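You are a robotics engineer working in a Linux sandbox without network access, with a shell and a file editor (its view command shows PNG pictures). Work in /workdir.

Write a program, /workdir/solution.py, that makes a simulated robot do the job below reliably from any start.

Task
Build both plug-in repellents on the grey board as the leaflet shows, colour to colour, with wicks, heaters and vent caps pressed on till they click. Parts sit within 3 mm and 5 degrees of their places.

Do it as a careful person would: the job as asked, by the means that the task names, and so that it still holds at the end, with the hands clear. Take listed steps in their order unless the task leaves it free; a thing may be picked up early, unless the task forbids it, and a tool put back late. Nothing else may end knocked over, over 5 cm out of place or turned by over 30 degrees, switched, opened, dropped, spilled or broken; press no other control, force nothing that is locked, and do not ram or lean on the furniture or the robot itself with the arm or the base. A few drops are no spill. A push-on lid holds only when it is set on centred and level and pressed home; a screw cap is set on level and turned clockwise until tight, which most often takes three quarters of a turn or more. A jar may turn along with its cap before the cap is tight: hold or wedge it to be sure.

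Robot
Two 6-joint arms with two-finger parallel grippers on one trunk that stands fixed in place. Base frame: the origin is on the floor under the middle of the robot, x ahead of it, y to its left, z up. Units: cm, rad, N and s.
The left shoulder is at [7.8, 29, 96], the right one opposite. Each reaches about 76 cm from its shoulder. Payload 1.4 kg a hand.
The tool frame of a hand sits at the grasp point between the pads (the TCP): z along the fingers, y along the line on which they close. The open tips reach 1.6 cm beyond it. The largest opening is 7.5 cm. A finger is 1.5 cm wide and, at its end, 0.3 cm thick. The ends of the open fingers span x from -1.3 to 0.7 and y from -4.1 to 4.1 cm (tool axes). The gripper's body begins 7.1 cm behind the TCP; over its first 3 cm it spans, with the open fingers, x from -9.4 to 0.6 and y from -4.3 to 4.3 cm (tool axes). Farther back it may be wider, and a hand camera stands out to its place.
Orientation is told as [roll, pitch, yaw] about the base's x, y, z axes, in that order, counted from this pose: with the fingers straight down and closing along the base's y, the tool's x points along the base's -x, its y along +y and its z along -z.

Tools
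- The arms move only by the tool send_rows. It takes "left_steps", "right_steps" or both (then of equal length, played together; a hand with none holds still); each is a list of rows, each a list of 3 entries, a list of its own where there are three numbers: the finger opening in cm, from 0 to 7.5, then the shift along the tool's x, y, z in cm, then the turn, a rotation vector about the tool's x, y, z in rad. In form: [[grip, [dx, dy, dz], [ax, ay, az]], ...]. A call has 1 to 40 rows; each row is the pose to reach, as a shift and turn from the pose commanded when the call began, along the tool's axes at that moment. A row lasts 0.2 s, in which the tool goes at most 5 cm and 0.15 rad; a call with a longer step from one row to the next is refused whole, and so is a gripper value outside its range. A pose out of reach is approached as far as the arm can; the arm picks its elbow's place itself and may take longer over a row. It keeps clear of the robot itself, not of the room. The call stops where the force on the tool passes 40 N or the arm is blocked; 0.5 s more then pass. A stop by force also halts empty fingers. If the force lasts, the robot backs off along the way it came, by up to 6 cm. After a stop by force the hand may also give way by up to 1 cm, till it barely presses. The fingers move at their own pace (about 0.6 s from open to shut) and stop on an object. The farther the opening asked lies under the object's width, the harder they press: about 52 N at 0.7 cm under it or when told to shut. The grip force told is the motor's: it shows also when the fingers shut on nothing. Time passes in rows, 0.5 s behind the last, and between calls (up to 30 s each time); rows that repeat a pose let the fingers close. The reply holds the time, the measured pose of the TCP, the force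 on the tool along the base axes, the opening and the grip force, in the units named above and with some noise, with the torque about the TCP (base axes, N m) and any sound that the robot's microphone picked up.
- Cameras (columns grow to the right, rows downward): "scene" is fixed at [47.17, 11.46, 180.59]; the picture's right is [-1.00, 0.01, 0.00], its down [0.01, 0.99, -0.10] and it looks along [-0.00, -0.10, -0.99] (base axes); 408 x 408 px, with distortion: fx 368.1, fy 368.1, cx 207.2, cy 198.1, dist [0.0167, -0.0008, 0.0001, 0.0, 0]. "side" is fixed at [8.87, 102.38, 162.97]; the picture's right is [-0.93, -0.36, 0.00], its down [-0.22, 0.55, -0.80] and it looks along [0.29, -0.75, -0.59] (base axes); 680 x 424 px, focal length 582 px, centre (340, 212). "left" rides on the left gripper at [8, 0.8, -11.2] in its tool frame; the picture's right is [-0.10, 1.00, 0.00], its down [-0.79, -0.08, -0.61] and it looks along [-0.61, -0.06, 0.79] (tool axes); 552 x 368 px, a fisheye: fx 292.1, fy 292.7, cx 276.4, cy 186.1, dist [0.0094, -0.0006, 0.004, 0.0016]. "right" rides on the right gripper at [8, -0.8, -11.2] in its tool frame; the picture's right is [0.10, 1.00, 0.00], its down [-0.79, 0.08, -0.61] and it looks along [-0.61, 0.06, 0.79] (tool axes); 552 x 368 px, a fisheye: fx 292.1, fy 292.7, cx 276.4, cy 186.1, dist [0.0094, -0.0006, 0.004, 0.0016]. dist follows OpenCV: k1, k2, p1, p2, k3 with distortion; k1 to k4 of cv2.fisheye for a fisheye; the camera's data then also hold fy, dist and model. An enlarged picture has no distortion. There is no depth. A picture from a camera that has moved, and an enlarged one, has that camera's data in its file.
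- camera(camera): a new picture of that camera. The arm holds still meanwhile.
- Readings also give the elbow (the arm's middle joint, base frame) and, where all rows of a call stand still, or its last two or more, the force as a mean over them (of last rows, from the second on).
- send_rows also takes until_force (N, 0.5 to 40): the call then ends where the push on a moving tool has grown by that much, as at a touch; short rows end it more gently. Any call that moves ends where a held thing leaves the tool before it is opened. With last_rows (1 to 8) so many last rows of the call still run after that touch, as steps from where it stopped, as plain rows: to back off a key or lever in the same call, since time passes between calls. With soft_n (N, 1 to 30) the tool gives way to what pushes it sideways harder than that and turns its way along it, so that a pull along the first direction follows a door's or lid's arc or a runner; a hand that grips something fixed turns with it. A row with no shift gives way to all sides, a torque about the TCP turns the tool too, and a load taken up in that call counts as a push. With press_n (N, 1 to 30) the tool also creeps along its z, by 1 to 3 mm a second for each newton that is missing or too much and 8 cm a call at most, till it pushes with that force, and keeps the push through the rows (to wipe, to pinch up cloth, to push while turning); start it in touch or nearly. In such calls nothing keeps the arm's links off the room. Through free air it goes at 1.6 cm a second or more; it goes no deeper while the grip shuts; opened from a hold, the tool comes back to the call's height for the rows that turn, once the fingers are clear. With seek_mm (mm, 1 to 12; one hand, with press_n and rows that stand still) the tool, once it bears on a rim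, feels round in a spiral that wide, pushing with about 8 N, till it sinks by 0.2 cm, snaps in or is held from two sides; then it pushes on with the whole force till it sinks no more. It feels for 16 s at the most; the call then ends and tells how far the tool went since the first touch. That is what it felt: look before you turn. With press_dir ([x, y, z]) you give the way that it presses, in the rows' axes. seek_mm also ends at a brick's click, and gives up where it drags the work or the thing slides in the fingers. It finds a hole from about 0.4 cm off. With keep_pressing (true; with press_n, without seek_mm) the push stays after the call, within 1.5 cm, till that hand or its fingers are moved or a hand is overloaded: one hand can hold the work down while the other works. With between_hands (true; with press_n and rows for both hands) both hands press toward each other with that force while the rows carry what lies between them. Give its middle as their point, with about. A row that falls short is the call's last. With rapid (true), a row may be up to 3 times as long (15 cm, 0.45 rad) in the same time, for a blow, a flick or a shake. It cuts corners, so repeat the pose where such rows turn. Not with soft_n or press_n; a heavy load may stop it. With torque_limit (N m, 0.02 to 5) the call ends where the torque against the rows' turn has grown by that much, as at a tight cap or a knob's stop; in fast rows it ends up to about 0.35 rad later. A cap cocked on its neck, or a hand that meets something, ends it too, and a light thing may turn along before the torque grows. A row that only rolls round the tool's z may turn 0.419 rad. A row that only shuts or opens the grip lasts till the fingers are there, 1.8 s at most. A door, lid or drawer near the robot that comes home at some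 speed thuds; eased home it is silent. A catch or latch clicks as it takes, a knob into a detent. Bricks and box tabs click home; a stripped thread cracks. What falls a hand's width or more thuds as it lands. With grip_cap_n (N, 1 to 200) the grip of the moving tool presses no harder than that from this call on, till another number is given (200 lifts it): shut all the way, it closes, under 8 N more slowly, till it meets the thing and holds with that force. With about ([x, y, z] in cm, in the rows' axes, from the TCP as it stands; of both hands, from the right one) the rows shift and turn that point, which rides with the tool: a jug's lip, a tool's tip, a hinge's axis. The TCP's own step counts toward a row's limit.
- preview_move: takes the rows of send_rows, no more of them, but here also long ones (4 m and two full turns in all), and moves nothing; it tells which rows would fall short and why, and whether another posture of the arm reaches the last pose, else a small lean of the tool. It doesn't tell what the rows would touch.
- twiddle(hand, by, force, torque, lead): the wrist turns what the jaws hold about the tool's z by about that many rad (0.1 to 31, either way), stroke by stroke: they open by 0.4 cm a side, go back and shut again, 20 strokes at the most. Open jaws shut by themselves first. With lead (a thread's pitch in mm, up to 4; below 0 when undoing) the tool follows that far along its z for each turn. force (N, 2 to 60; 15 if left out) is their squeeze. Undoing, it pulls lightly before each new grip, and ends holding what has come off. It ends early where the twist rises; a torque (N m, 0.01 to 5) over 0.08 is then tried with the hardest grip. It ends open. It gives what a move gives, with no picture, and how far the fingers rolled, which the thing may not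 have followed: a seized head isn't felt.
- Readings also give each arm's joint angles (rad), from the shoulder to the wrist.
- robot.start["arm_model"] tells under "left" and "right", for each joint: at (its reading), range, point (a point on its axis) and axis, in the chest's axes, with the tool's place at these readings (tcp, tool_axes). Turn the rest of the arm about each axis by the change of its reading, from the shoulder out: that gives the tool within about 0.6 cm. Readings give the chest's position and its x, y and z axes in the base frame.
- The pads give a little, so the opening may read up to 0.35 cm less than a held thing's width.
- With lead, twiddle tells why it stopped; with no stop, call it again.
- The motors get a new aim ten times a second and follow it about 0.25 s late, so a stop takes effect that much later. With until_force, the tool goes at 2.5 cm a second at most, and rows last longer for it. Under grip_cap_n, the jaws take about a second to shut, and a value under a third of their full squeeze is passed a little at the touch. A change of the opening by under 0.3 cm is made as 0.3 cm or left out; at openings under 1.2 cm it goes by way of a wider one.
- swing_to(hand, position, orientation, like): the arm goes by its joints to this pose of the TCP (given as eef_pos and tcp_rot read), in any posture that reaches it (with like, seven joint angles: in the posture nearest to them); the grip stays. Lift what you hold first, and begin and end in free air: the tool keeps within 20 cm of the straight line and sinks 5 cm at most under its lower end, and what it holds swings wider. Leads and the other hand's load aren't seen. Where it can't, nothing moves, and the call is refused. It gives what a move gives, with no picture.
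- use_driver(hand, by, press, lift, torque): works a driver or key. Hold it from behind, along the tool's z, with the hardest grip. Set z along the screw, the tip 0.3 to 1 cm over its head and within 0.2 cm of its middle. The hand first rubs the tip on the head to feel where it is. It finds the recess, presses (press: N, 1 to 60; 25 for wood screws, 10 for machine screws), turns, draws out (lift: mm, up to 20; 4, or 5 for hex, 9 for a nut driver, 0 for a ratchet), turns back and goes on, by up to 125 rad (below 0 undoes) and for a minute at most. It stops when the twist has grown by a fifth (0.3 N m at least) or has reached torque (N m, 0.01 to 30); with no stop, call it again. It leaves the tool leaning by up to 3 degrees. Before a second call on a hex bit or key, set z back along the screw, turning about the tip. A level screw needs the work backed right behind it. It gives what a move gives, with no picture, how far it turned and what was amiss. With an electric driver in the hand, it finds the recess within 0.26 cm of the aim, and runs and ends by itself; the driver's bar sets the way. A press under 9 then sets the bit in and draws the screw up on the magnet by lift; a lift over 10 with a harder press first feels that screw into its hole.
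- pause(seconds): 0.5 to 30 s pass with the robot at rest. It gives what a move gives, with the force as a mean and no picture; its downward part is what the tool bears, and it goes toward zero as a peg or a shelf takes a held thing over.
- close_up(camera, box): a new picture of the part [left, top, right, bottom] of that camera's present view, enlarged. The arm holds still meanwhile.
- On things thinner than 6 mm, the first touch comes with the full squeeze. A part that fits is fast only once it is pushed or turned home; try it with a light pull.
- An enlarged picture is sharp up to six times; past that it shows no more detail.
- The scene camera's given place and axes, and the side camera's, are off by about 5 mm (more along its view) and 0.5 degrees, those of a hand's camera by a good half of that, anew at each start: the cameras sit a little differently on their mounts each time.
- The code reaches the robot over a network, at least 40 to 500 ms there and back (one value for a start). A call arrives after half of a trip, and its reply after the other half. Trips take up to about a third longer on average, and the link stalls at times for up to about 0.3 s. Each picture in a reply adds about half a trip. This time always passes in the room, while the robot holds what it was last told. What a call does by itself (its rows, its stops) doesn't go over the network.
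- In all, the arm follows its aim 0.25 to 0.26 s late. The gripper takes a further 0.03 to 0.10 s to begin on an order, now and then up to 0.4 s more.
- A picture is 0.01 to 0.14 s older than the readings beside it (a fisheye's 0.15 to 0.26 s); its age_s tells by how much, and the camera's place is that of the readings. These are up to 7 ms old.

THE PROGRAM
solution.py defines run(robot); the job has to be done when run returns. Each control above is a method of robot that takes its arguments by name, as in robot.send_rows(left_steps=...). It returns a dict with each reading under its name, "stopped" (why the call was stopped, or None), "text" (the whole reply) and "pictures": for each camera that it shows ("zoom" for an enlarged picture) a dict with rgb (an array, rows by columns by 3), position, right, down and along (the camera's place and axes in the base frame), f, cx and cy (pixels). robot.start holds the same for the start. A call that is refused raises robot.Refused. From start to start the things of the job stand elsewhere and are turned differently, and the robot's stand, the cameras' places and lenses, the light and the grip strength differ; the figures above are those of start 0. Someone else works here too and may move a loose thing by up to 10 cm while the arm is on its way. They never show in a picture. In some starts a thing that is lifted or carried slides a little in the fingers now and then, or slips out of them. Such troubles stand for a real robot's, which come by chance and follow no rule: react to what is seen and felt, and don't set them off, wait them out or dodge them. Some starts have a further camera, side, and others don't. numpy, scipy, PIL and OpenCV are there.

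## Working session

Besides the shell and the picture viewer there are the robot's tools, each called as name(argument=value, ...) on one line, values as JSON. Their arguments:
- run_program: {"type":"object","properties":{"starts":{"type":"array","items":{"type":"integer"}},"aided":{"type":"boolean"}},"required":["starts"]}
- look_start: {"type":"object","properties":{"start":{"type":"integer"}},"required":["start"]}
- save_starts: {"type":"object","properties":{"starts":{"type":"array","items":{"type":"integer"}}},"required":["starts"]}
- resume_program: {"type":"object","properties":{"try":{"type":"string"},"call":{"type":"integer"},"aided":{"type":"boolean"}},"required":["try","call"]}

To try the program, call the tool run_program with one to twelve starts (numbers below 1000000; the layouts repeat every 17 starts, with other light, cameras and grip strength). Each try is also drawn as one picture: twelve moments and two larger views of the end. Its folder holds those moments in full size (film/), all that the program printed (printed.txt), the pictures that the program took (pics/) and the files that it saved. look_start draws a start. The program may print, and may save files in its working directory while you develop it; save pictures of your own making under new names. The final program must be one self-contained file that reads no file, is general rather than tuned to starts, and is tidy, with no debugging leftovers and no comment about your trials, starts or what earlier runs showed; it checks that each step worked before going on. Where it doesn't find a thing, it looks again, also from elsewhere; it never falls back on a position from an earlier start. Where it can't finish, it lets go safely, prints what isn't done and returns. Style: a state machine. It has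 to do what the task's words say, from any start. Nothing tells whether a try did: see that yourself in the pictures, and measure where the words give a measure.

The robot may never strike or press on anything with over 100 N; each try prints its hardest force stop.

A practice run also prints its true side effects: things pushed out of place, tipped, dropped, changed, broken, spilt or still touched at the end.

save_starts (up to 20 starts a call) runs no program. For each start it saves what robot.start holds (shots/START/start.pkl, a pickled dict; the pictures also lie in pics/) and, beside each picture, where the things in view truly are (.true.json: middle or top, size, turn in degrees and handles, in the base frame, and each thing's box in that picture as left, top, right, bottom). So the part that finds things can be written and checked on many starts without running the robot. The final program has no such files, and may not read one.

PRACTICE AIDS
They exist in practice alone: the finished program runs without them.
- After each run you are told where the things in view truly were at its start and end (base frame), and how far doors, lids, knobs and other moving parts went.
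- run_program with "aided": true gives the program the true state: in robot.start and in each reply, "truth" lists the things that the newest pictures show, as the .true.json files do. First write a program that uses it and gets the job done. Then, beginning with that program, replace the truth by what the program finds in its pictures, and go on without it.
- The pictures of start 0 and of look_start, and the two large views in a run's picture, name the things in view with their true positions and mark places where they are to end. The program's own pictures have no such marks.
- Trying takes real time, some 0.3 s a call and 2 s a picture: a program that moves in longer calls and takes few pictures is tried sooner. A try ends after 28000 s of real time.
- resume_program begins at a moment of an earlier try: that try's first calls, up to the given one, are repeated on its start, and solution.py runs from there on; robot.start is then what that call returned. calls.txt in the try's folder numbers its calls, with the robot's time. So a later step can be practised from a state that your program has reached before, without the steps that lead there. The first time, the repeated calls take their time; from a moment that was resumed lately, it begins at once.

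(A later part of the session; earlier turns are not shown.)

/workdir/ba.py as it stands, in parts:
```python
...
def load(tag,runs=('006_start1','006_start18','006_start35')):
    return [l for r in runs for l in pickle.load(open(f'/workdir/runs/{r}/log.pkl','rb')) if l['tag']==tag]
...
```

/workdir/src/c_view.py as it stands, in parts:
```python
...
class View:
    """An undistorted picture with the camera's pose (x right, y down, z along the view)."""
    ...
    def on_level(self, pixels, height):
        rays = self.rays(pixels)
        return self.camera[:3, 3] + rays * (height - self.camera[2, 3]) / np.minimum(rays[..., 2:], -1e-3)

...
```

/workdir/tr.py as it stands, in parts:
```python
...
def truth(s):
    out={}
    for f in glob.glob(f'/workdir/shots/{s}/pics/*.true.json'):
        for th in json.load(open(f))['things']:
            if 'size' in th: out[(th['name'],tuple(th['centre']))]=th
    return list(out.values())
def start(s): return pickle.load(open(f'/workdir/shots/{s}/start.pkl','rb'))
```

```bash
cd /workdir && cat pm.py dv.py tr.py mont.py && cat solution.py
```

```text
# parametrised models, for measuring dimensions
PB=dict(L=22,W=12.5,t=0.8,sl=10,sy0=1.2,sy1=5.8,H=6.4,rx=5.5,ry=-1.5,ro=2.4,ri=1.95,rh=2.0,ky=3.5,ko=2.05,ki=1.88,hx=0.95,hr=0.33)
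def m_board(p):
    s=Shape().box((-p['L']/2,-p['W']/2,0),(p['L']/2,p['W']/2,p['t']),'plate',0.3,(24,14,1))
    s.box((-p['sl'],p['sy0'],p['t']),(p['sl'],p['sy1'],p['H']),'white',1.0,(30,8,8))
    for x,c in ((-p['rx'],'orange'),(p['rx'],'blue')):
        s.lathe([(p['ro'],p['t'],c,0.6),(p['ro'],p['rh'],c,1),(p['ri'],p['rh'],c,1),(p['ri'],p['t'],c,0.4)],(x,p['ry']))
        s.lathe([(p['ko'],p['H']+0.005,c,1),(p['ki'],p['H']+0.005,c,1)],(x,p['ky']))
        for d in (-1,1): s.lathe([(p['hr'],p['H']+0.005,'hole',0.3),(0,p['H']+0.005,'hole',0)],(x+d*p['hx'],p['ky']))
    return s
PBo=dict(R=1.8,z1=1.3,z2=3.1,z3=3.6,r4=1.62,z4=3.95,rn=0.78,z5=4.5,H=5.4,rh=0.52,ch=0.1)
def m_bottle(p):
    R=p['R']
    return Shape().lathe([(0,0,'amber',0),(R-p['ch'],0,'amber',0.5),(R,p['ch'],'amber',0.5),(R,p['z1'],'white',1),(R,p['z2'],'amber',1),(R,p['z3'],'amber',0),(p['r4'],p['z4'],'amber',0),(p['rn'],p['z5'],'amber',0.4),(p['rn'],p['H'],'amber',1),(p['rh'],p['H'],'amber',1),(p['rh'],4.0,'hole',0),(0,4.0,'hole',0)])
PW=dict(r=0.38,rt=0.25,zt=0.25,z0=3.9,z1=5.3,R=1.13,ri=0.88,H=7.1,ch=0.08)
def m_wick(p):
    r=p['r']
    return Shape().lathe([(0,0,'black',0),(p['rt'],0,'black',1),(r,p['zt'],'black',0),(r,p['z0']+0.9,'hole',0),(p['ri'],p['z0']+0.9,'grey',0),(p['ri'],p['z0'],'white',0.5),(p['R'],p['z0'],'white',1),(p['R'],p['z1']-p['ch'],'white',0.7),(p['R']-p['ch'],p['z1'],'white',0.7),(r,p['z1'],'black',1),(r,p['H']-p['zt'],'black',0),(p['rt'],p['H'],'black',1),(0,p['H'],'black',0)])
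PC=dict(R=2.1,H=1.7,rh=0.58,ri=1.55,zi=1.1)
def m_cap(p,c='blue'):
    return Shape().lathe([(p['ri'],0,c,1),(p['R'],0,c,1),(p['R'],p['H'],c,1),(p['rh'],p['H'],c,1),(p['rh'],p['zi'],c,1),(p['ri'],p['zi'],c,0.5),(p['ri'],0,c,0)])
PH=dict(R=2.5,z1=0.3,z2=2.5,z3=2.9,rs=1.45,H=3.8,rh=0.58,w=1.8,l=6.9,hb=2.6,Rc=2.5,ky=5.0)
def m_heater(p,c='orange'):
    R=p['R']
    s=Shape().lathe([(1.3,0,'white',1),(R,0,'white',1),(R,p['z1'],c,1),(R,p['z2'],'white',1),(R,p['z3'],'white',1),(p['rs'],p['z3'],'grey',1),(p['rs'],p['H'],'grey',1),(p['rh'],p['H'],'grey',1),(p['rh'],2.0,'hole',0),(1.3,2.0,'hole',0),(1.3,0,'hole',0)])
    s.box((-p['w'],1.7,0),(p['w'],p['l'],p['hb']),c,0.7,(10,14,7))
    for d in (-1,1): s.lathe([(0,-1.8,'steel',0),(0.22,-1.8,'steel',0.5),(0.22,0,'steel',0)],(d*0.95,p['ky']))
    return s
def m_block(): return Shape().box((-3,-8.5,0),(3,8.5,4.7),'wood',1,(8,20,6))
PF=dict(xf=0.65,zt=1.6,xb=-0.55,t0=0.3,i0=0.0,t1=0.75,x1=-2.7,i1=0.03,t2=2.7,x2=-6.6,i2=0.2,z1=-0.8,z2=-5.4,ib1=0.03,ib2=0.2,xf2=0.65)
def m_fingers(p,gap=7.49):
    s=Shape(); g=gap/2
    for d in (-1,1):
        lv=[[(p['xf'],d*(g+p['i0']),p['zt']),(p['xf'],d*(g+p['t0']),p['zt']),(p['xb'],d*(g+p['i0']),p['zt']),(p['xb'],d*(g+p['t0']),p['zt'])],
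            [(p['xf'],d*(g+p['i1']),p['z1']),(p['xf'],d*(g+p['t1']),p['z1']),(p['x1'],d*(g+p['ib1']),p['z1']),(p['x1'],d*(g+p['t1']),p['z1'])],
            [(p['xf2'],d*(g+p['i2']),p['z2']),(p['xf2'],d*(g+p['t2']),p['z2']),(p['x2'],d*(g+p['ib2']),p['z2']),(p['x2'],d*(g+p['t2']),p['z2'])]]
        s.block(lv[0]+lv[1],'black').block(lv[1]+lv[2],'black')
        s.line(lv[0][0],lv[0][1],1,4).line(lv[0][0],lv[0][2],1,6).line(lv[0][1],lv[1][1],1,12).line(lv[0][2],lv[1][2],1,12).line(lv[1][1],lv[2][1],1,12).line(lv[1][2],lv[2][2],1,12)
    s.block(CORNERS*[10.25,13,3]+[-9.6,-6.5,-9.3],'black')
    return s
PB=dict(L=22,y0=-6.25,y1=6.25,zb=0.0,t=1.2,sl=10,sy0=1.08,sy1=5.87,H=6.4,rx=5.5,ry=-1.72,ro=2.35,ri=1.9,rh=2.5,ky=3.48,ko=2.0,ki=1.85,hx=0.95,hr=0.26)
def m_board(p):
    s=Shape().box((-p['L']/2,p['y0'],p['zb']),(p['L']/2,p['y1'],p['t']),'plate',0.3,(24,14,1))
    s.box((-p['sl'],p['sy0'],p['t']),(p['sl'],p['sy1'],p['H']),'white',1.0,(30,8,8))
    for x,c in ((-p['rx'],'orange'),(p['rx'],'blue')):
        s.lathe([(p['ro'],p['t'],c,0.6),(p['ro'],p['rh'],c,1),(p['ri'],p['rh'],c,1),(p['ri'],p['t'],c,0.4)],(x,p['ry']))
        s.lathe([(p['ko'],p['H']+0.005,c,1),(p['ki'],p['H']+0.005,c,1)],(x,p['ky']))
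        for d in (-1,1): s.lathe([(p['hr'],p['H']+0.005,'hole',0.3),(0,p['H']+0.005,'hole',0)],(x+d*p['hx'],p['ky']))
    return s
PF=dict(xf=0.55,zt=1.6,xb=-0.64,t0=0.28,i0=0.0,t1=0.76,x1=-2.8,i1=0.03,t2=2.55,x2=-6.94,i2=0.2,z1=-1.03,z2=-5.4,ib1=0.05,ib2=0.41,xf2=0.6)
PBo=dict(R=1.8,z1=1.5,z2=3.3,z3=3.8,r4=1.7,z4=4.05,r5=1.05,z6=4.5,rn=0.8,z5=4.55,H=5.4,rh=0.54,ch=0.2,cz=0.15)
def m_bottle(p):
    R=p['R']
    return Shape().lathe([(0,0,'amber',0),(R-p['ch'],0,'amber',0.4),(R,p['cz'],'amber',0.4),(R,p['z1'],'white',1),(R,p['z2'],'amber',1),(R,p['z3'],'amber',0.01),(p['r4'],p['z4'],'amber',0.01),(p['r5'],p['z6'],'amber',0),(p['rn'],p['z5'],'amber',0.4),(p['rn'],p['H'],'amber',1),(p['rh'],p['H'],'amber',1),(p['rh'],4.0,'hole',0),(0,4.0,'hole',0)])
def m_leaf(p):
    s=Shape(); a=np.array([0,p['y0'],0.0]); b=np.array([0,p['y1'],26.5]); w=X*21
    s.block([a-w,a+w,b-w,b+w,a-w+Y*.3,a+w+Y*.3,b-w+Y*.3,b+w+Y*.3],'white')
    s.line(a-w,a+w,1,30).line(b-w,b+w,1,30).line(a-w,b-w,1,20).line(a+w,b+w,1,20)
    return s
import sys,pickle,time
for f in ['a_base','b_shape','c_view']: exec(open(f'/workdir/src/{f}.py').read())
exec(open('/workdir/pm.py').read())
from mont import mont
np.set_printoptions(precision=3,suppress=True,linewidth=170)
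def draw(view,bodies,others=(),k=1,img=None,col=(0,255,0)):
    im=np.ascontiguousarray(view.rgb.clip(0,255).astype(np.uint8)) if img is None else img
    if img is None and k!=1: im=cv2.resize(im,None,fx=k,fy=k,interpolation=cv2.INTER_CUBIC)
    for s,T in bodies:
        e=Edges(view,s,T,others)
        if not len(e): continue
        o,f=find_edges(view,e,3)
        for p,oo,ff in zip(e.pixels,o,f):
            c=col if (abs(oo)<1.5 and ff>0.3) else (255,0,0)
            cv2.circle(im,tuple((((p+0.5)*k-0.5)*16).astype(int)),14,c,-1,cv2.LINE_AA,4)
    return im
def yawp(x,y,z,deg): return pose((x,y,z),turn(Z*np.radians(deg)))
import json,glob,pickle
def truth(s):
    out={}
    for f in glob.glob(f'/workdir/shots/{s}/pics/*.true.json'):
        for th in json.load(open(f))['things']:
            if 'size' in th: out[(th['name'],tuple(th['centre']))]=th
    return list(out.values())
def start(s): return pickle.load(open(f'/workdir/shots/{s}/start.pkl','rb'))
import sys
from PIL import Image, ImageDraw
def mont(files,out,cols=2,scale=1.0,labels=None):
    ims=[Image.open(f).convert('RGB') if isinstance(f,str) else Image.fromarray(f) for f in files]
    ims=[i.resize((int(i.width*scale),int(i.height*scale)),Image.LANCZOS) for i in ims]
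    w=max(i.width for i in ims);h=max(i.height for i in ims)
    rows=(len(ims)+cols-1)//cols
    M=Image.new('RGB',(w*cols,h*rows))
    d=ImageDraw.Draw(M)
    for k,i in enumerate(ims):
        M.paste(i,((k%cols)*w,(k//cols)*h))
        l=labels[k] if labels else (files[k].split('/')[-1] if isinstance(files[k],str) else str(k))
        d.text(((k%cols)*w+3,(k//cols)*h+3),l,fill=(255,255,0))
    M.save(out)
if __name__=='__main__':
    mont(sys.argv[4:],sys.argv[1],int(sys.argv[2]),float(sys.argv[3]))
import math
import cv2
import numpy as np
from scipy.spatial import ConvexHull
from scipy.spatial.transform import Rotation

X, Y, Z = np.eye(3)
HANDS = ("left", "right")


# ---------------------------------------------------------------- rigid poses

def turn(vector):
    return cv2.Rodrigues(np.asarray(vector, float))[0]


def turn_of(matrix):
    return Rotation.from_matrix(matrix[:3, :3]).as_rotvec()


def pose(position=(0, 0, 0), axes=None):
    out = np.eye(4)
    out[:3, 3] = position
    if axes is not None:
        out[:3, :3] = axes
    return out


def spin(vector):
    return pose(axes=turn(vector))


def inv(frame):
    return pose(-frame[:3, :3].T @ frame[:3, 3], frame[:3, :3].T)


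def apply(frame, points):
    return np.asarray(points, float) @ frame[:3, :3].T + frame[:3, 3]


def unit(vector):
    vector = np.asarray(vector, float)
    return vector / np.maximum(np.linalg.norm(vector, axis=-1, keepdims=True), 1e-12)


def shifted(frame, shift):
    return pose(frame[:3, 3] + shift, frame[:3, :3])


def hand_axes(heading, tilt):
    """Tool axes with the fingers leaning from straight down towards the heading, away from the camera."""
    return turn(Z * heading) @ turn(-Y * tilt) @ np.diag([-1.0, 1.0, -1.0])


# ---------------------------------------------------------------- arm kinematics

BASE = {"left": np.array([6.0, 30.0, 96.0]), "right": np.array([6.0, -30.0, 96.0])}
SIGN = {"left": -1.0, "right": 1.0}
SHOULDER, UPPER, FORE, FORE_BEND, WRIST = 2.0, 26.4, 25.224, 0.2402, 7.38
WRIST_IN_TOOL = np.array([-4.39, 0.0, -16.65])
LOW = np.array([-2.58, -1.535, 0.24, -1.535, -1.535, -2.059])
HIGH = np.array([2.58, 2.059, 3.054, 1.535, 1.535, 2.059])


def forward(hand, q):
    """Tool pose for the joint angles: heading, shoulder, elbow, wrist pitch, wrist yaw, roll."""
    axes = turn(Z * q[0])
    bend = q[1] + q[2] - FORE_BEND
    pitch = q[1] + q[2] + q[3]
    reach = SHOULDER + UPPER * math.sin(q[1]) + FORE * math.sin(bend) + WRIST * math.sin(pitch)
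    rise = UPPER * math.cos(q[1]) + FORE * math.cos(bend) + WRIST * math.cos(pitch)
    wrist = BASE[hand] + axes @ [reach, 0.0, rise]
    axes = axes @ turn(Y * pitch) @ turn(X * q[4]) @ turn(Z * q[5])
    return pose(wrist - axes @ WRIST_IN_TOOL, axes)


def inverse(hand, tools):
    """Joint angles for one or many tool poses, and how far (rad) they stay from the arm's limits."""
    axes = tools[..., :3, :3]
    wrist = tools[..., :3, 3] + axes @ WRIST_IN_TOOL - BASE[hand]
    heading = np.arctan2(wrist[..., 1], wrist[..., 0])
    cos, sin = np.cos(heading), np.sin(heading)
    ahead = cos[..., None] * axes[..., 0, :] + sin[..., None] * axes[..., 1, :]
    aside = -sin[..., None] * axes[..., 0, :] + cos[..., None] * axes[..., 1, :]
    pitch = np.mod(np.arctan2(ahead[..., 2], axes[..., 2, 2]) + 0.8, 2 * np.pi) - 0.8
    yaw = -np.arcsin(np.clip(aside[..., 2], -1, 1))
    roll = np.arctan2(aside[..., 0], aside[..., 1])
    reach = np.hypot(wrist[..., 0], wrist[..., 1]) - SHOULDER - WRIST * np.sin(pitch)
    rise = wrist[..., 2] - WRIST * np.cos(pitch)
    span = np.hypot(reach, rise)
    bend = np.arccos(np.clip((span ** 2 - UPPER ** 2 - FORE ** 2) / (2 * UPPER * FORE), -1, 1))
    shoulder = np.arctan2(reach, rise) - np.arctan2(FORE * np.sin(bend), UPPER + FORE * np.cos(bend))
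    elbow = bend + FORE_BEND
    q = np.stack([heading, shoulder, elbow, pitch - shoulder - elbow, yaw, roll], -1)
    room = np.minimum(q - LOW, HIGH - q)
    room[..., 2] = np.minimum((UPPER + FORE - span) / 10.0, HIGH[2] - elbow)
    room[..., 4] -= 0.15
    return q, room.min(-1)


def tool_pose(reply, hand):
    axes = Rotation.from_euler("xyz", reply[hand + "_tcp_rot"]).as_matrix() @ np.diag([-1.0, 1.0, -1.0])
    return pose(reply[hand + "_eef_pos"], axes)
import pickle, time
def eul(R): return Rotation.from_matrix(R@np.diag([-1.,1,-1])).as_euler('xyz').tolist()
def run(robot):
    log=[]
    np.set_printoptions(precision=3,suppress=True,linewidth=170)
    def show(tag,r,pic=False):
        T=tool_pose(r,'left'); q=inverse('left',T)[0]
        print(tag,r['clock'],T[:3,3],np.degrees(q).round(1),r['left_wrist_force'],r['left_wrist_torque'],r['stopped'])
        log.append(dict(tag=tag,hand='left',pic=robot.close_up(camera='left',box=[60,20,490,300])['pictures']['zoom'] if pic else None,read={k:v for k,v in r.items() if k!='pictures'}))
    def down(R,d,n=1,**k): return robot.send_rows(left_steps=[[0,(R.T@[0,0,-d*(i+1)/n]).tolist(),[0,0,0]] for i in range(n)],**k)
    robot.swing_to(hand='right',position=[14,-50,110],orientation=eul(hand_axes(-1.2,0.6)))
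    robot.send_rows(left_steps=[[0,[0,0,0],[0,0,0]]])
    for head,tilt in ((-0.3,0.18),(-0.3,0.55),(-1.9,-0.75)):
        R=hand_axes(head,tilt); tip=np.array([47.5,15.6,75.2])
        r=robot.swing_to(hand='left',position=(tip+[0,0,12]).tolist(),orientation=eul(R))
        r=down(R,9,4); show('above',r,True)
        r=down(R,4,10,until_force=4); show('touch',r,True); print([l for l in r['text'].split('\n') if not l.startswith(('left_','right_','chest'))])
        for k in range(7):
            r=down(R,0.4,2); show('step',r,k in(2,6))
            if r['left_wrist_force'][2]>25 or r['stopped']: break
        r=down(R,-4,3); show('up',r)
        r=robot.send_rows(left_steps=[[0,[0,0,0],[0,0,0]]]*12,press_n=20,press_dir=(R.T@[0,0,-1]).tolist(),keep_pressing=True); show('press',r,True); print([l for l in r['text'].split('\n') if not l.startswith(('left_','right_','chest'))])
        r=down(R,-0.1); show('after',r)
        r=down(R,-12,4); show('up',r)
    pickle.dump(log,open('log.pkl','wb'))
```

```bash
cd /workdir && ls shots/1/pics shots/1 && python3 mont.py v/a.png 4 1.0 $(for s in 0 1 2 3 4 5 6 7 8 9 10 11 12 13 14 15; do ls shots/$s/pics/*scene.png; done) && python3 -c "
from tr import *
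for t in truth(1): print(t)
"
```

```text
shots/1:
pics
start.pkl

shots/1/pics:
000_left.json
000_left.png
000_left.true.json
000_right.json
000_right.png
000_right.true.json
000_scene.json
000_scene.png
000_scene.true.json
000_side.json
000_side.png
000_side.true.json
{'name': 'repellent board', 'centre': [53.5, 15.6, 77.2], 'size': [22.0, 12.5, 6.4], 'yaw': -92.0, 'tilt': 0, 'foot_top_z': [74.0, 80.4], 'box': [160, 177, 302, 263]}
{'name': 'refill bottle', 'centre': [43.3, 54.4, 76.7], 'size': [3.6, 3.6, 5.4], 'yaw': 77.0, 'tilt': 0, 'foot_top_z': [74.0, 79.4], 'box': [465, 133, 498, 168]}
{'name': 'refill bottle', 'centre': [37.0, 19.3, 76.7], 'size': [3.6, 3.6, 5.4], 'yaw': -115.0, 'tilt': 0, 'foot_top_z': [74.0, 79.4], 'box': [219, 101, 252, 141]}
{'name': 'wick plug', 'centre': [37.8, 29.8, 75.1], 'size': [2.3, 2.3, 7.1], 'yaw': 42.0, 'tilt': 90, 'foot_top_z': [74.0, 76.3], 'box': [300, 97, 341, 135]}
{'name': 'orange heater', 'centre': [55.5, 33.4, 79.7], 'size': [5.0, 9.4, 5.6], 'yaw': -90.0, 'tilt': 0, 'foot_top_z': [76.9, 82.5], 'box': [331, 210, 365, 264]}
{'name': 'orange vent cap', 'centre': [51.2, 43.1, 74.8], 'size': [4.2, 4.2, 1.7], 'yaw': -133.0, 'tilt': 0, 'foot_top_z': [74.0, 75.7], 'box': [399, 177, 419, 196]}
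{'name': 'wick plug', 'centre': [54.5, -25.8, 75.1], 'size': [2.3, 2.3, 7.1], 'yaw': -142.0, 'tilt': 90, 'foot_top_z': [74.0, 76.3], 'box': [41, 212, 67, 232]}
{'name': 'blue heater', 'centre': [56.3, -2.5, 79.7], 'size': [5.0, 9.4, 5.6], 'yaw': -85.0, 'tilt': 0, 'foot_top_z': [76.9, 82.5], 'box': [109, 223, 136, 251]}
{'name': 'blue vent cap', 'centre': [38.6, 7.9, 74.8], 'size': [4.2, 4.2, 1.7], 'yaw': -50.0, 'tilt': 0, 'foot_top_z': [74.0, 75.7], 'box': [144, 119, 178, 153]}
{'name': 'parts block', 'centre': [52.3, 33.4, 76.3], 'size': [6.0, 17.0, 4.7], 'yaw': -90.0, 'tilt': 0, 'foot_top_z': [74.0, 78.7], 'box': [325, 150, 365, 256]}
{'name': 'parts block', 'centre': [53.1, -2.8, 76.3], 'size': [6.0, 17.0, 4.7], 'yaw': -85.0, 'tilt': 0, 'foot_top_z': [74.0, 78.7], 'box': [89, 171, 151, 234]}
```

View /workdir/v/a.png

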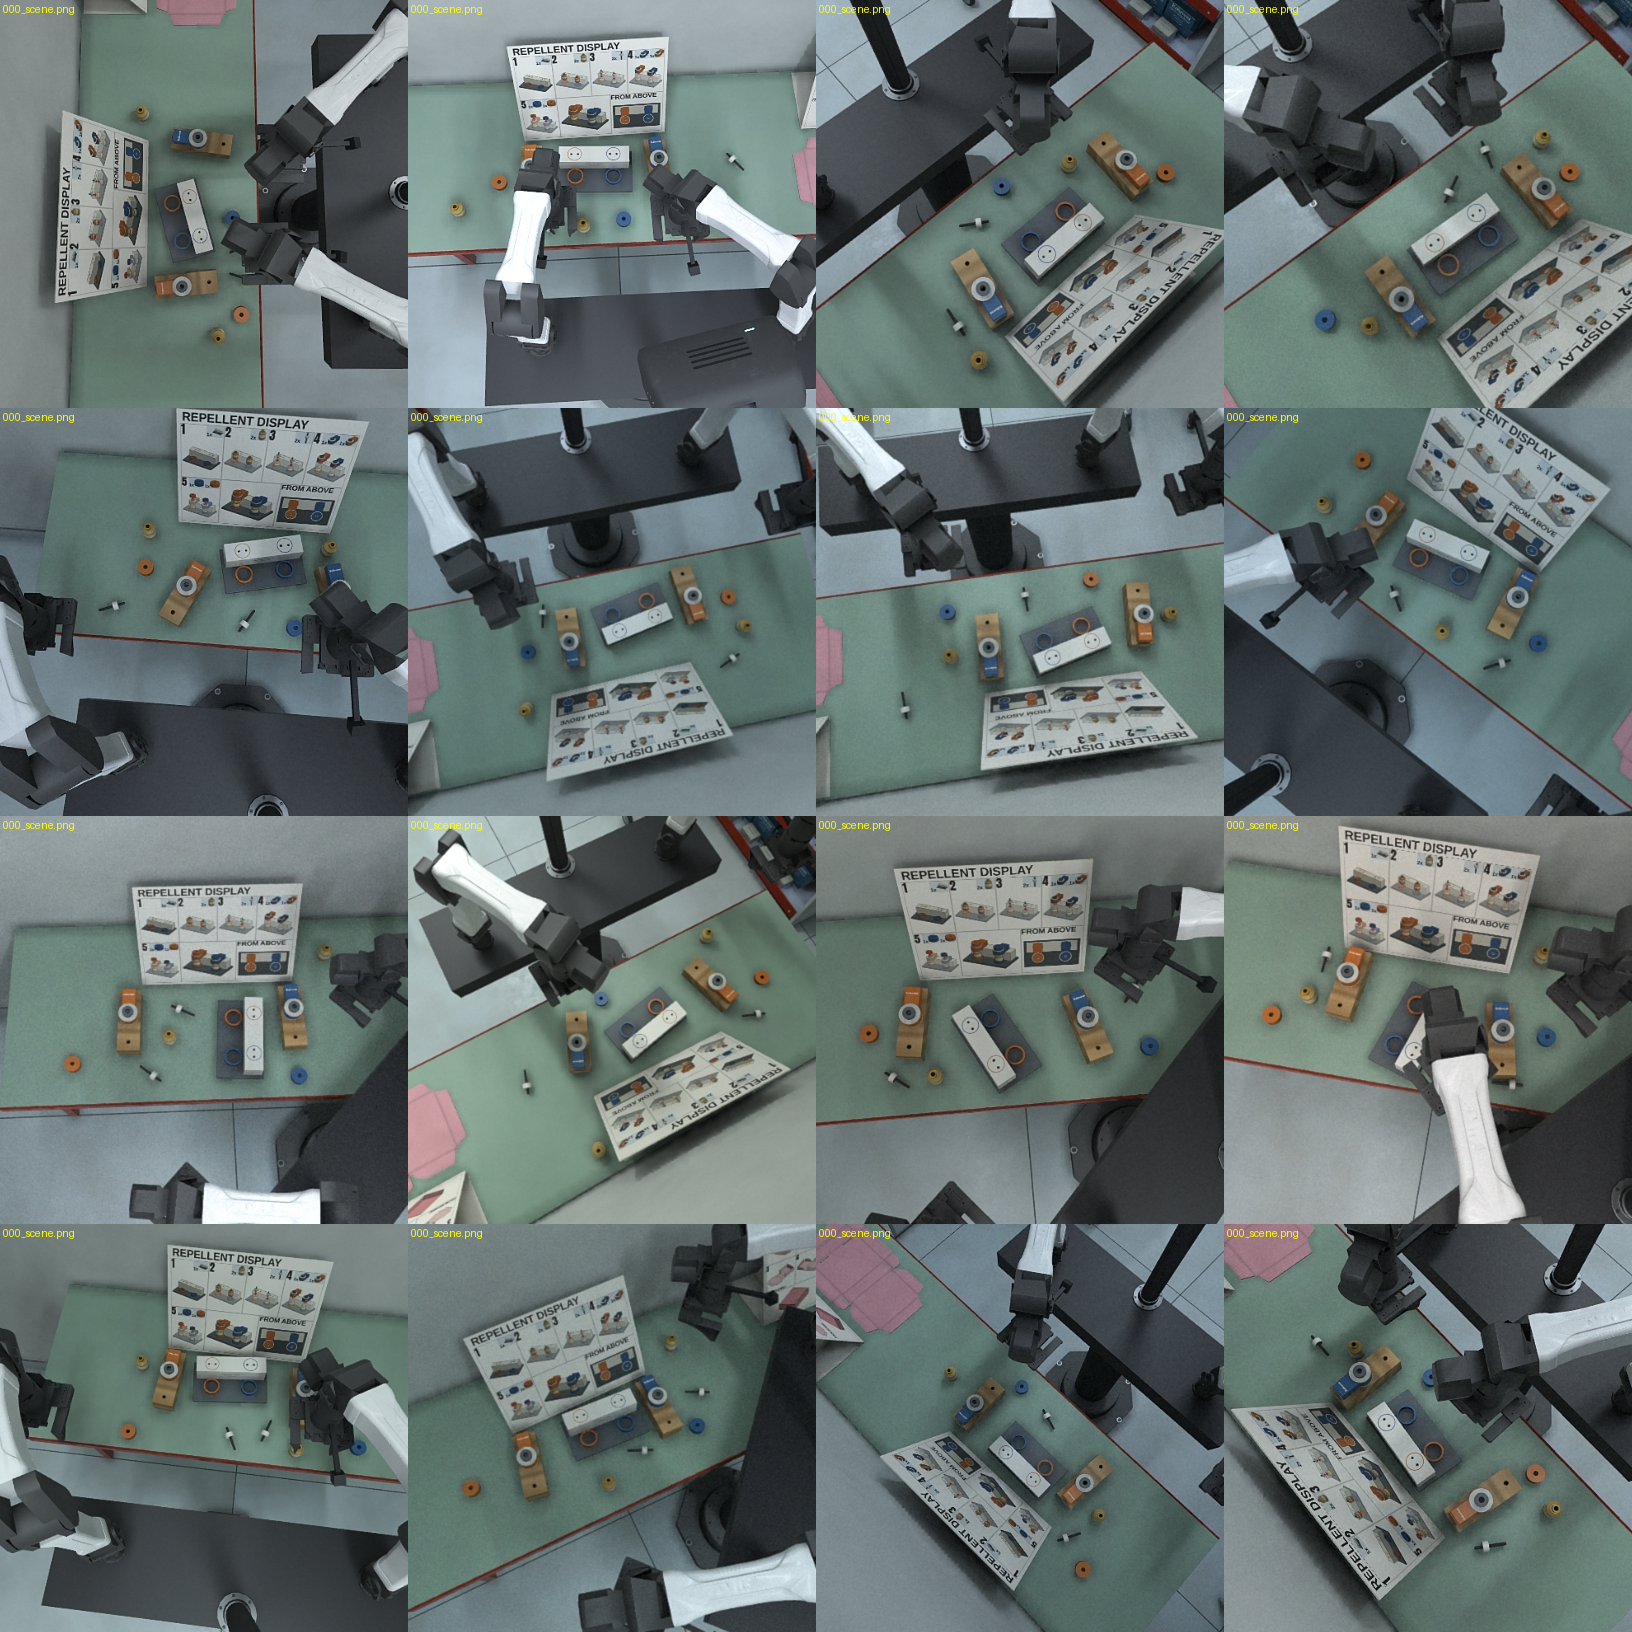

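```bash
cd /workdir && python3 - <<'E'
from tr import *
import numpy as np,glob,json
for s in range(17):
    print(s, 'side' if 'side' in start(s)['pictures'] else '', start(s)['left_eef_pos'],start(s)['right_eef_pos'])
    names={}
    for f in glob.glob(f'/workdir/shots/{s}/pics/*.true.json'):
        for th in json.load(open(f))['things']:
            names[(th['name'],tuple(th.get('centre',th.get('top',[]))))]=th
    print('   ',' | '.join(f"{k[0].replace('repellent ','').replace('refill ','').replace(' plug','').replace('vent ','').replace('parts ','')} {k[1][0]:.0f},{k[1][1]:.0f} {v.get('yaw',0):.0f}" for k,v in names.items()))
E
python3 mont.py v/a.png 2 1.0 $(ls shots/{8,10,11,13,27,28,30,42,44,45,47}/pics/*side.png 2>/dev/null | head -6)
```

```text
0 side [30.21, 14.17, 97.82] [26.67, -6.21, 97.79]
    board 53,6 105 | bottle 44,38 -81 | bottle 65,-25 -135 | wick 37,22 -18 | orange heater 56,24 -84 | orange cap 37,32 -55 | wick 37,14 23 | blue heater 51,-16 -98 | blue cap 39,6 43 | block 48,-16 -98 | block 52,24 -84
1 side [29.93, 25.7, 97.69] [27.18, -3.89, 97.7]
    board 54,16 -92 | bottle 43,54 77 | bottle 37,19 -115 | wick 38,30 42 | orange heater 56,33 -90 | orange cap 51,43 -133 | wick 54,-26 -142 | blue heater 56,-2 -85 | blue cap 39,8 -50 | block 52,33 -90 | block 53,-3 -85
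2 side [25.93, 8.49, 102.82] [25.51, -46.92, 97.67]
    board 44,5 -90 | bottle 34,19 -159 | bottle 54,-26 179 | wick 30,-8 -121 | orange heater 46,28 -93 | orange cap 51,36 -68 | wick 45,-25 175 | blue heater 46,-16 -98 | blue cap 27,4 -151 | pink gift box lid flap 39,-55 0 | pink gift box left lid wing 29,-64 0 | pink gift box lid 39,-64 0 | pink gift box left back ear 28,-73 0 | block 42,28 -93 | pink gift box right lid wing 50,-64 0 | pink gift box back wall 39,-73 0
3 side [30.1, 14.32, 100.51] [25.79, -9.85, 103.05]
    board 52,4 88 | bottle 44,33 55 | bottle 54,-23 -98 | wick 39,21 -19 | orange heater 56,24 -90 | orange cap 54,34 -64 | wick 41,10 117 | blue heater 56,-14 -90 | blue cap 47,-30 7 | block 53,24 -90 | block 53,-14 -90
4 side [25.52, 47.1, 97.74] [26.2, -8.02, 99.97]
    board 54,2 -78 | bottle 61,34 -62 | bottle 60,-15 81 | wick 40,42 111 | orange heater 47,21 -115 | orange cap 51,34 88 | wick 39,6 -32 | blue heater 49,-16 -75 | blue cap 38,-7 124 | block 46,-17 -75 | block 44,22 -115
5 side [27.8, 43.47, 100.31] [33.07, -21.51, 100.13]
    board 46,6 -79 | bottle 56,38 167 | bottle 67,-29 -174 | wick 65,32 -67 | orange heater 47,24 -84 | orange cap 47,36 160 | wick 42,-20 -12 | blue heater 53,-13 -91 | blue cap 51,-26 20 | block 50,-13 -91 | block 44,24 -84
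6 side [25.31, 47.27, 97.72] [31.35, -11.45, 97.84]
    board 54,17 -76 | bottle 51,46 -59 | bottle 54,-14 -79 | wick 41,8 1 | orange heater 53,37 -97 | orange cap 38,27 -173 | wick 65,-27 -174 | blue heater 56,-4 -92 | blue cap 41,-14 -37 | block 53,-3 -92 | block 50,38 -97
7 side [31.64, 11.09, 97.68] [23.45, -48.85, 97.66]
    board 57,0 -77 | bottle 50,33 -42 | bottle 43,-10 -66 | wick 43,4 -122 | orange heater 58,19 -90 | orange cap 66,33 -25 | wick 45,-26 145 | blue heater 62,-20 -80 | blue cap 55,-31 -93 | block 54,19 -90 | pink gift box left lid wing 44,-69 0 | pink gift box lid flap 54,-60 0 | pink gift box left back ear 43,-78 0 | pink gift box lid 54,-69 0
8 side [24.65, 47.89, 99.84] [25.64, -9.7, 101.72]
    board 48,8 132 | bottle 62,21 22 | bottle 47,-27 153 | wick 59,31 7 | orange heater 74,23 -137 | orange cap 76,44 86 | wick 65,13 -161 | blue heater 44,-8 -133 | blue cap 29,5 145 | block 41,-6 -133 | pink gift box lid flap 10,-32 0 | pink gift box lid 4,-38 0
9 side [28.42, 42.93, 101.22] [29.86, -14.94, 101.55]
    board 48,0 -79 | bottle 32,31 143 | bottle 72,-28 -148 | wick 60,30 -111 | orange heater 50,24 -75 | orange cap 52,39 -121 | wick 46,-38 163 | blue heater 46,-21 -114 | blue cap 34,-8 54 | block 43,-20 -114 | block 46,23 -75 | leaflet 69,-2 -92
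10 side [26.71, 45.1, 100.19] [31.22, -12.01, 97.85]
    board 51,12 -16 | bottle 56,28 113 | bottle 43,-30 -34 | wick 63,34 -173 | orange heater 71,20 -142 | orange cap 76,31 162 | wick 34,-20 98 | blue heater 40,-6 -119 | blue cap 22,-11 58 | block 37,-4 -119 | pink gift box lid flap 10,-32 0 | leaflet 68,-9 -136 | pink gift box lid 4,-38 0 | pink gift box right lid wing 11,-45 0
11 side [29.3, 15.89, 97.79] [25.23, -10.42, 101.64]
    board 50,14 117 | bottle 71,29 -127 | bottle 47,-23 -6 | wick 78,21 134 | orange heater 70,17 -140 | orange cap 72,39 -130 | wick 27,3 131 | blue heater 38,-3 -126 | blue cap 30,-11 94 | block 36,-1 -126 | pink gift box lid flap 10,-32 0 | block 68,20 -140
12 side [26.59, 45.21, 101.94] [31.34, -11.82, 97.71]
    board 55,7 -85 | bottle 58,34 113 | bottle 37,-14 -46 | wick 38,5 -155 | orange heater 56,24 -95 | orange cap 37,34 -58 | wick 42,-5 -20 | blue heater 55,-14 -88 | blue cap 40,-31 148 | block 52,-14 -88 | block 53,24 -95
13 side [27.11, 45.18, 97.5] [33.51, -20.85, 97.7]
    board 54,5 -137 | bottle 47,20 -162 | bottle 44,-26 -156 | wick 42,8 21 | orange heater 70,20 -144 | orange cap 80,33 148 | wick 32,-14 19 | blue heater 44,-7 -135 | blue cap 30,-4 153 | block 42,-5 -135 | pink gift box lid flap 10,-32 0 | pink gift box right lid wing 11,-45 0 | pink gift box lid 4,-38 0 | leaflet 70,-6 -133
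14 side [25.8, 46.5, 97.64] [31.93, -9.8, 97.73]
    board 55,8 -90 | bottle 52,34 -178 | bottle 52,-28 -141 | wick 62,32 152 | orange heater 51,24 -94 | orange cap 66,40 -58 | wick 41,4 73 | blue heater 56,-14 -87 | blue cap 39,-10 -30 | block 53,-14 -87 | block 48,24 -94
15 side [30.65, 13.09, 97.73] [29.46, -15.71, 97.69]
    board 45,4 -95 | bottle 32,37 -166 | bottle 41,-22 104 | wick 48,34 147 | orange heater 46,25 -97 | orange cap 29,29 -109 | wick 47,-30 90 | blue heater 47,-14 -89 | blue cap 32,-5 24 | block 44,-15 -89 | block 43,25 -97 | leaflet 64,5 -90
16 side [25.08, 47.45, 97.71] [30.91, -12.96, 97.77]
    board 48,17 -3 | bottle 43,49 -122 | bottle 56,-24 116 | wick 42,4 75 | orange heater 59,34 -63 | orange cap 68,45 151 | wick 53,-16 -111 | blue heater 61,-4 -114 | blue cap 42,-14 177 | block 58,-2 -114 | block 56,33 -63
```

View /workdir/v/a.png

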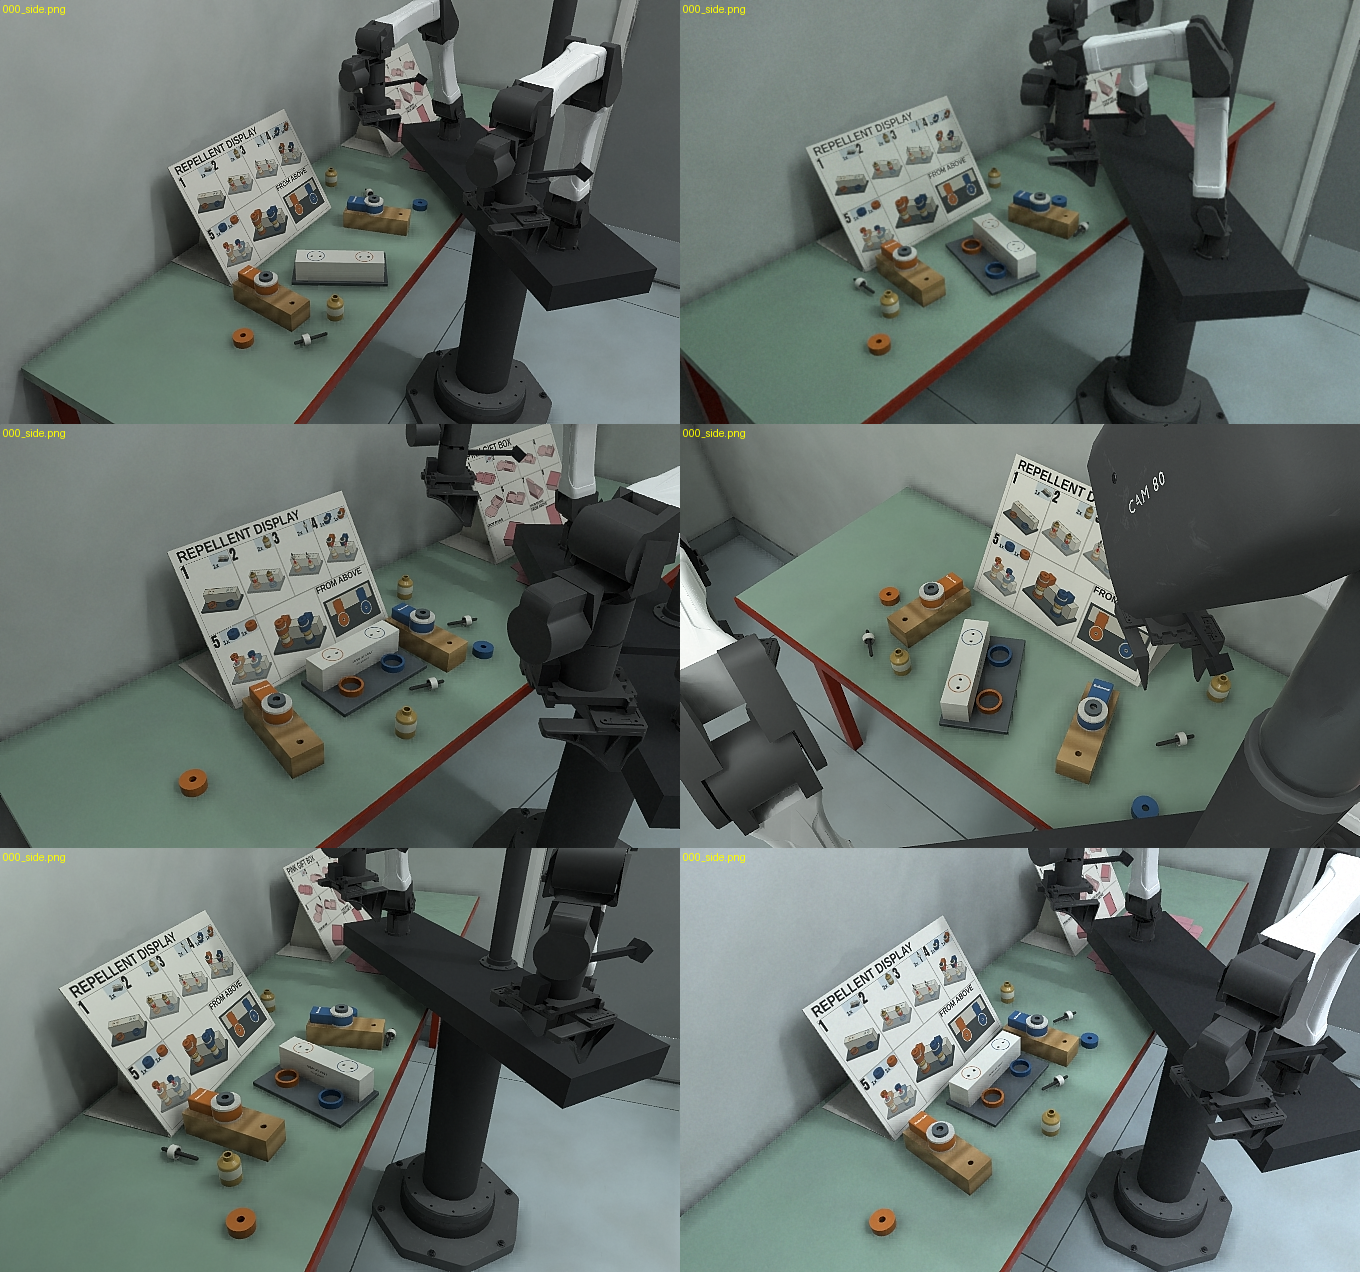

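```bash
cd /workdir && ls shots/{8,10,11,13,27,28,30,42,44,45,47}/pics/*side.png 2>/dev/null | head -6; python3 - <<'E'
from dv import *
from tr import *
v=View(start(8)['pictures']['side'])
for z in (86,88,89,90,92):
    print(z,[v.on_level(np.array(p),z)[:2].round(1).tolist() for p in [(547,281),(656,264),(402,126)]])
for z in (82,84,85,86): print(z,v.on_level(np.array((547,309)),z))
print('pink bottom left', v.on_level(np.array((398,155)),74))
v=View(start(13)['pictures']['side']); print('pink bl',v.on_level(np.array((502,560-424)),74),v.on_level(np.array((465,430-424)),100.5))
for s,p,t in ((28,(340,968-848),(284,871-848)),(30,(1078-680,962-848),(1036-680,871-848))):
    v=View(start(s)['pictures']['side']); print('pink bl',v.on_level(np.array(p),74),v.on_level(np.array(t),100.5))
v=View(start(28)['pictures']['side'])
for z in (86,88,89,90,92): print(z,[v.on_level(np.array(p),z)[:2].round(1).tolist() for p in [(564,1078-848),(670,1047-848),(344,925-848),(497,963-848)]])
E
```

```text
shots/10/pics/000_side.png
shots/11/pics/000_side.png
shots/13/pics/000_side.png
shots/27/pics/000_side.png
shots/28/pics/000_side.png
shots/30/pics/000_side.png
86 [[27.1, 50.7], [6.6, 53.9], [25.1, -8.1]]
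88 [[28.9, 52.2], [9.1, 55.3], [27.0, -4.7]]
89 [[29.8, 52.9], [10.3, 56.0], [27.9, -2.9]]
90 [[30.7, 53.6], [11.5, 56.7], [28.9, -1.2]]
92 [[32.5, 55.1], [14.0, 58.0], [30.7, 2.2]]
82 [27.907 53.178 82.   ]
84 [29.562 54.47  84.   ]
85 [30.389 55.115 85.   ]
86 [31.216 55.761 86.   ]
pink bottom left [ 22.794 -13.337  74.   ]
pink bl [ 16.533 -48.546  74.   ] [ 25.372 -77.978 100.5  ]
pink bl [ 18.956 -40.131  74.   ] [ 30.605 -52.052 100.5  ]
pink bl [ 18.851 -40.027  74.   ] [ 30.98 -44.87 100.5 ]
86 [[17.0, 42.4], [-7.8, 43.3], [16.6, -42.5], [-5.0, -1.1]]
88 [[19.6, 44.3], [-4.2, 45.2], [19.1, -37.2], [-1.6, 2.6]]
89 [[20.9, 45.3], [-2.4, 46.2], [20.4, -34.5], [0.2, 4.4]]
90 [[22.1, 46.2], [-0.6, 47.1], [21.7, -31.8], [1.9, 6.2]]
92 [[24.7, 48.2], [3.0, 49.0], [24.3, -26.5], [5.4, 9.9]]
```

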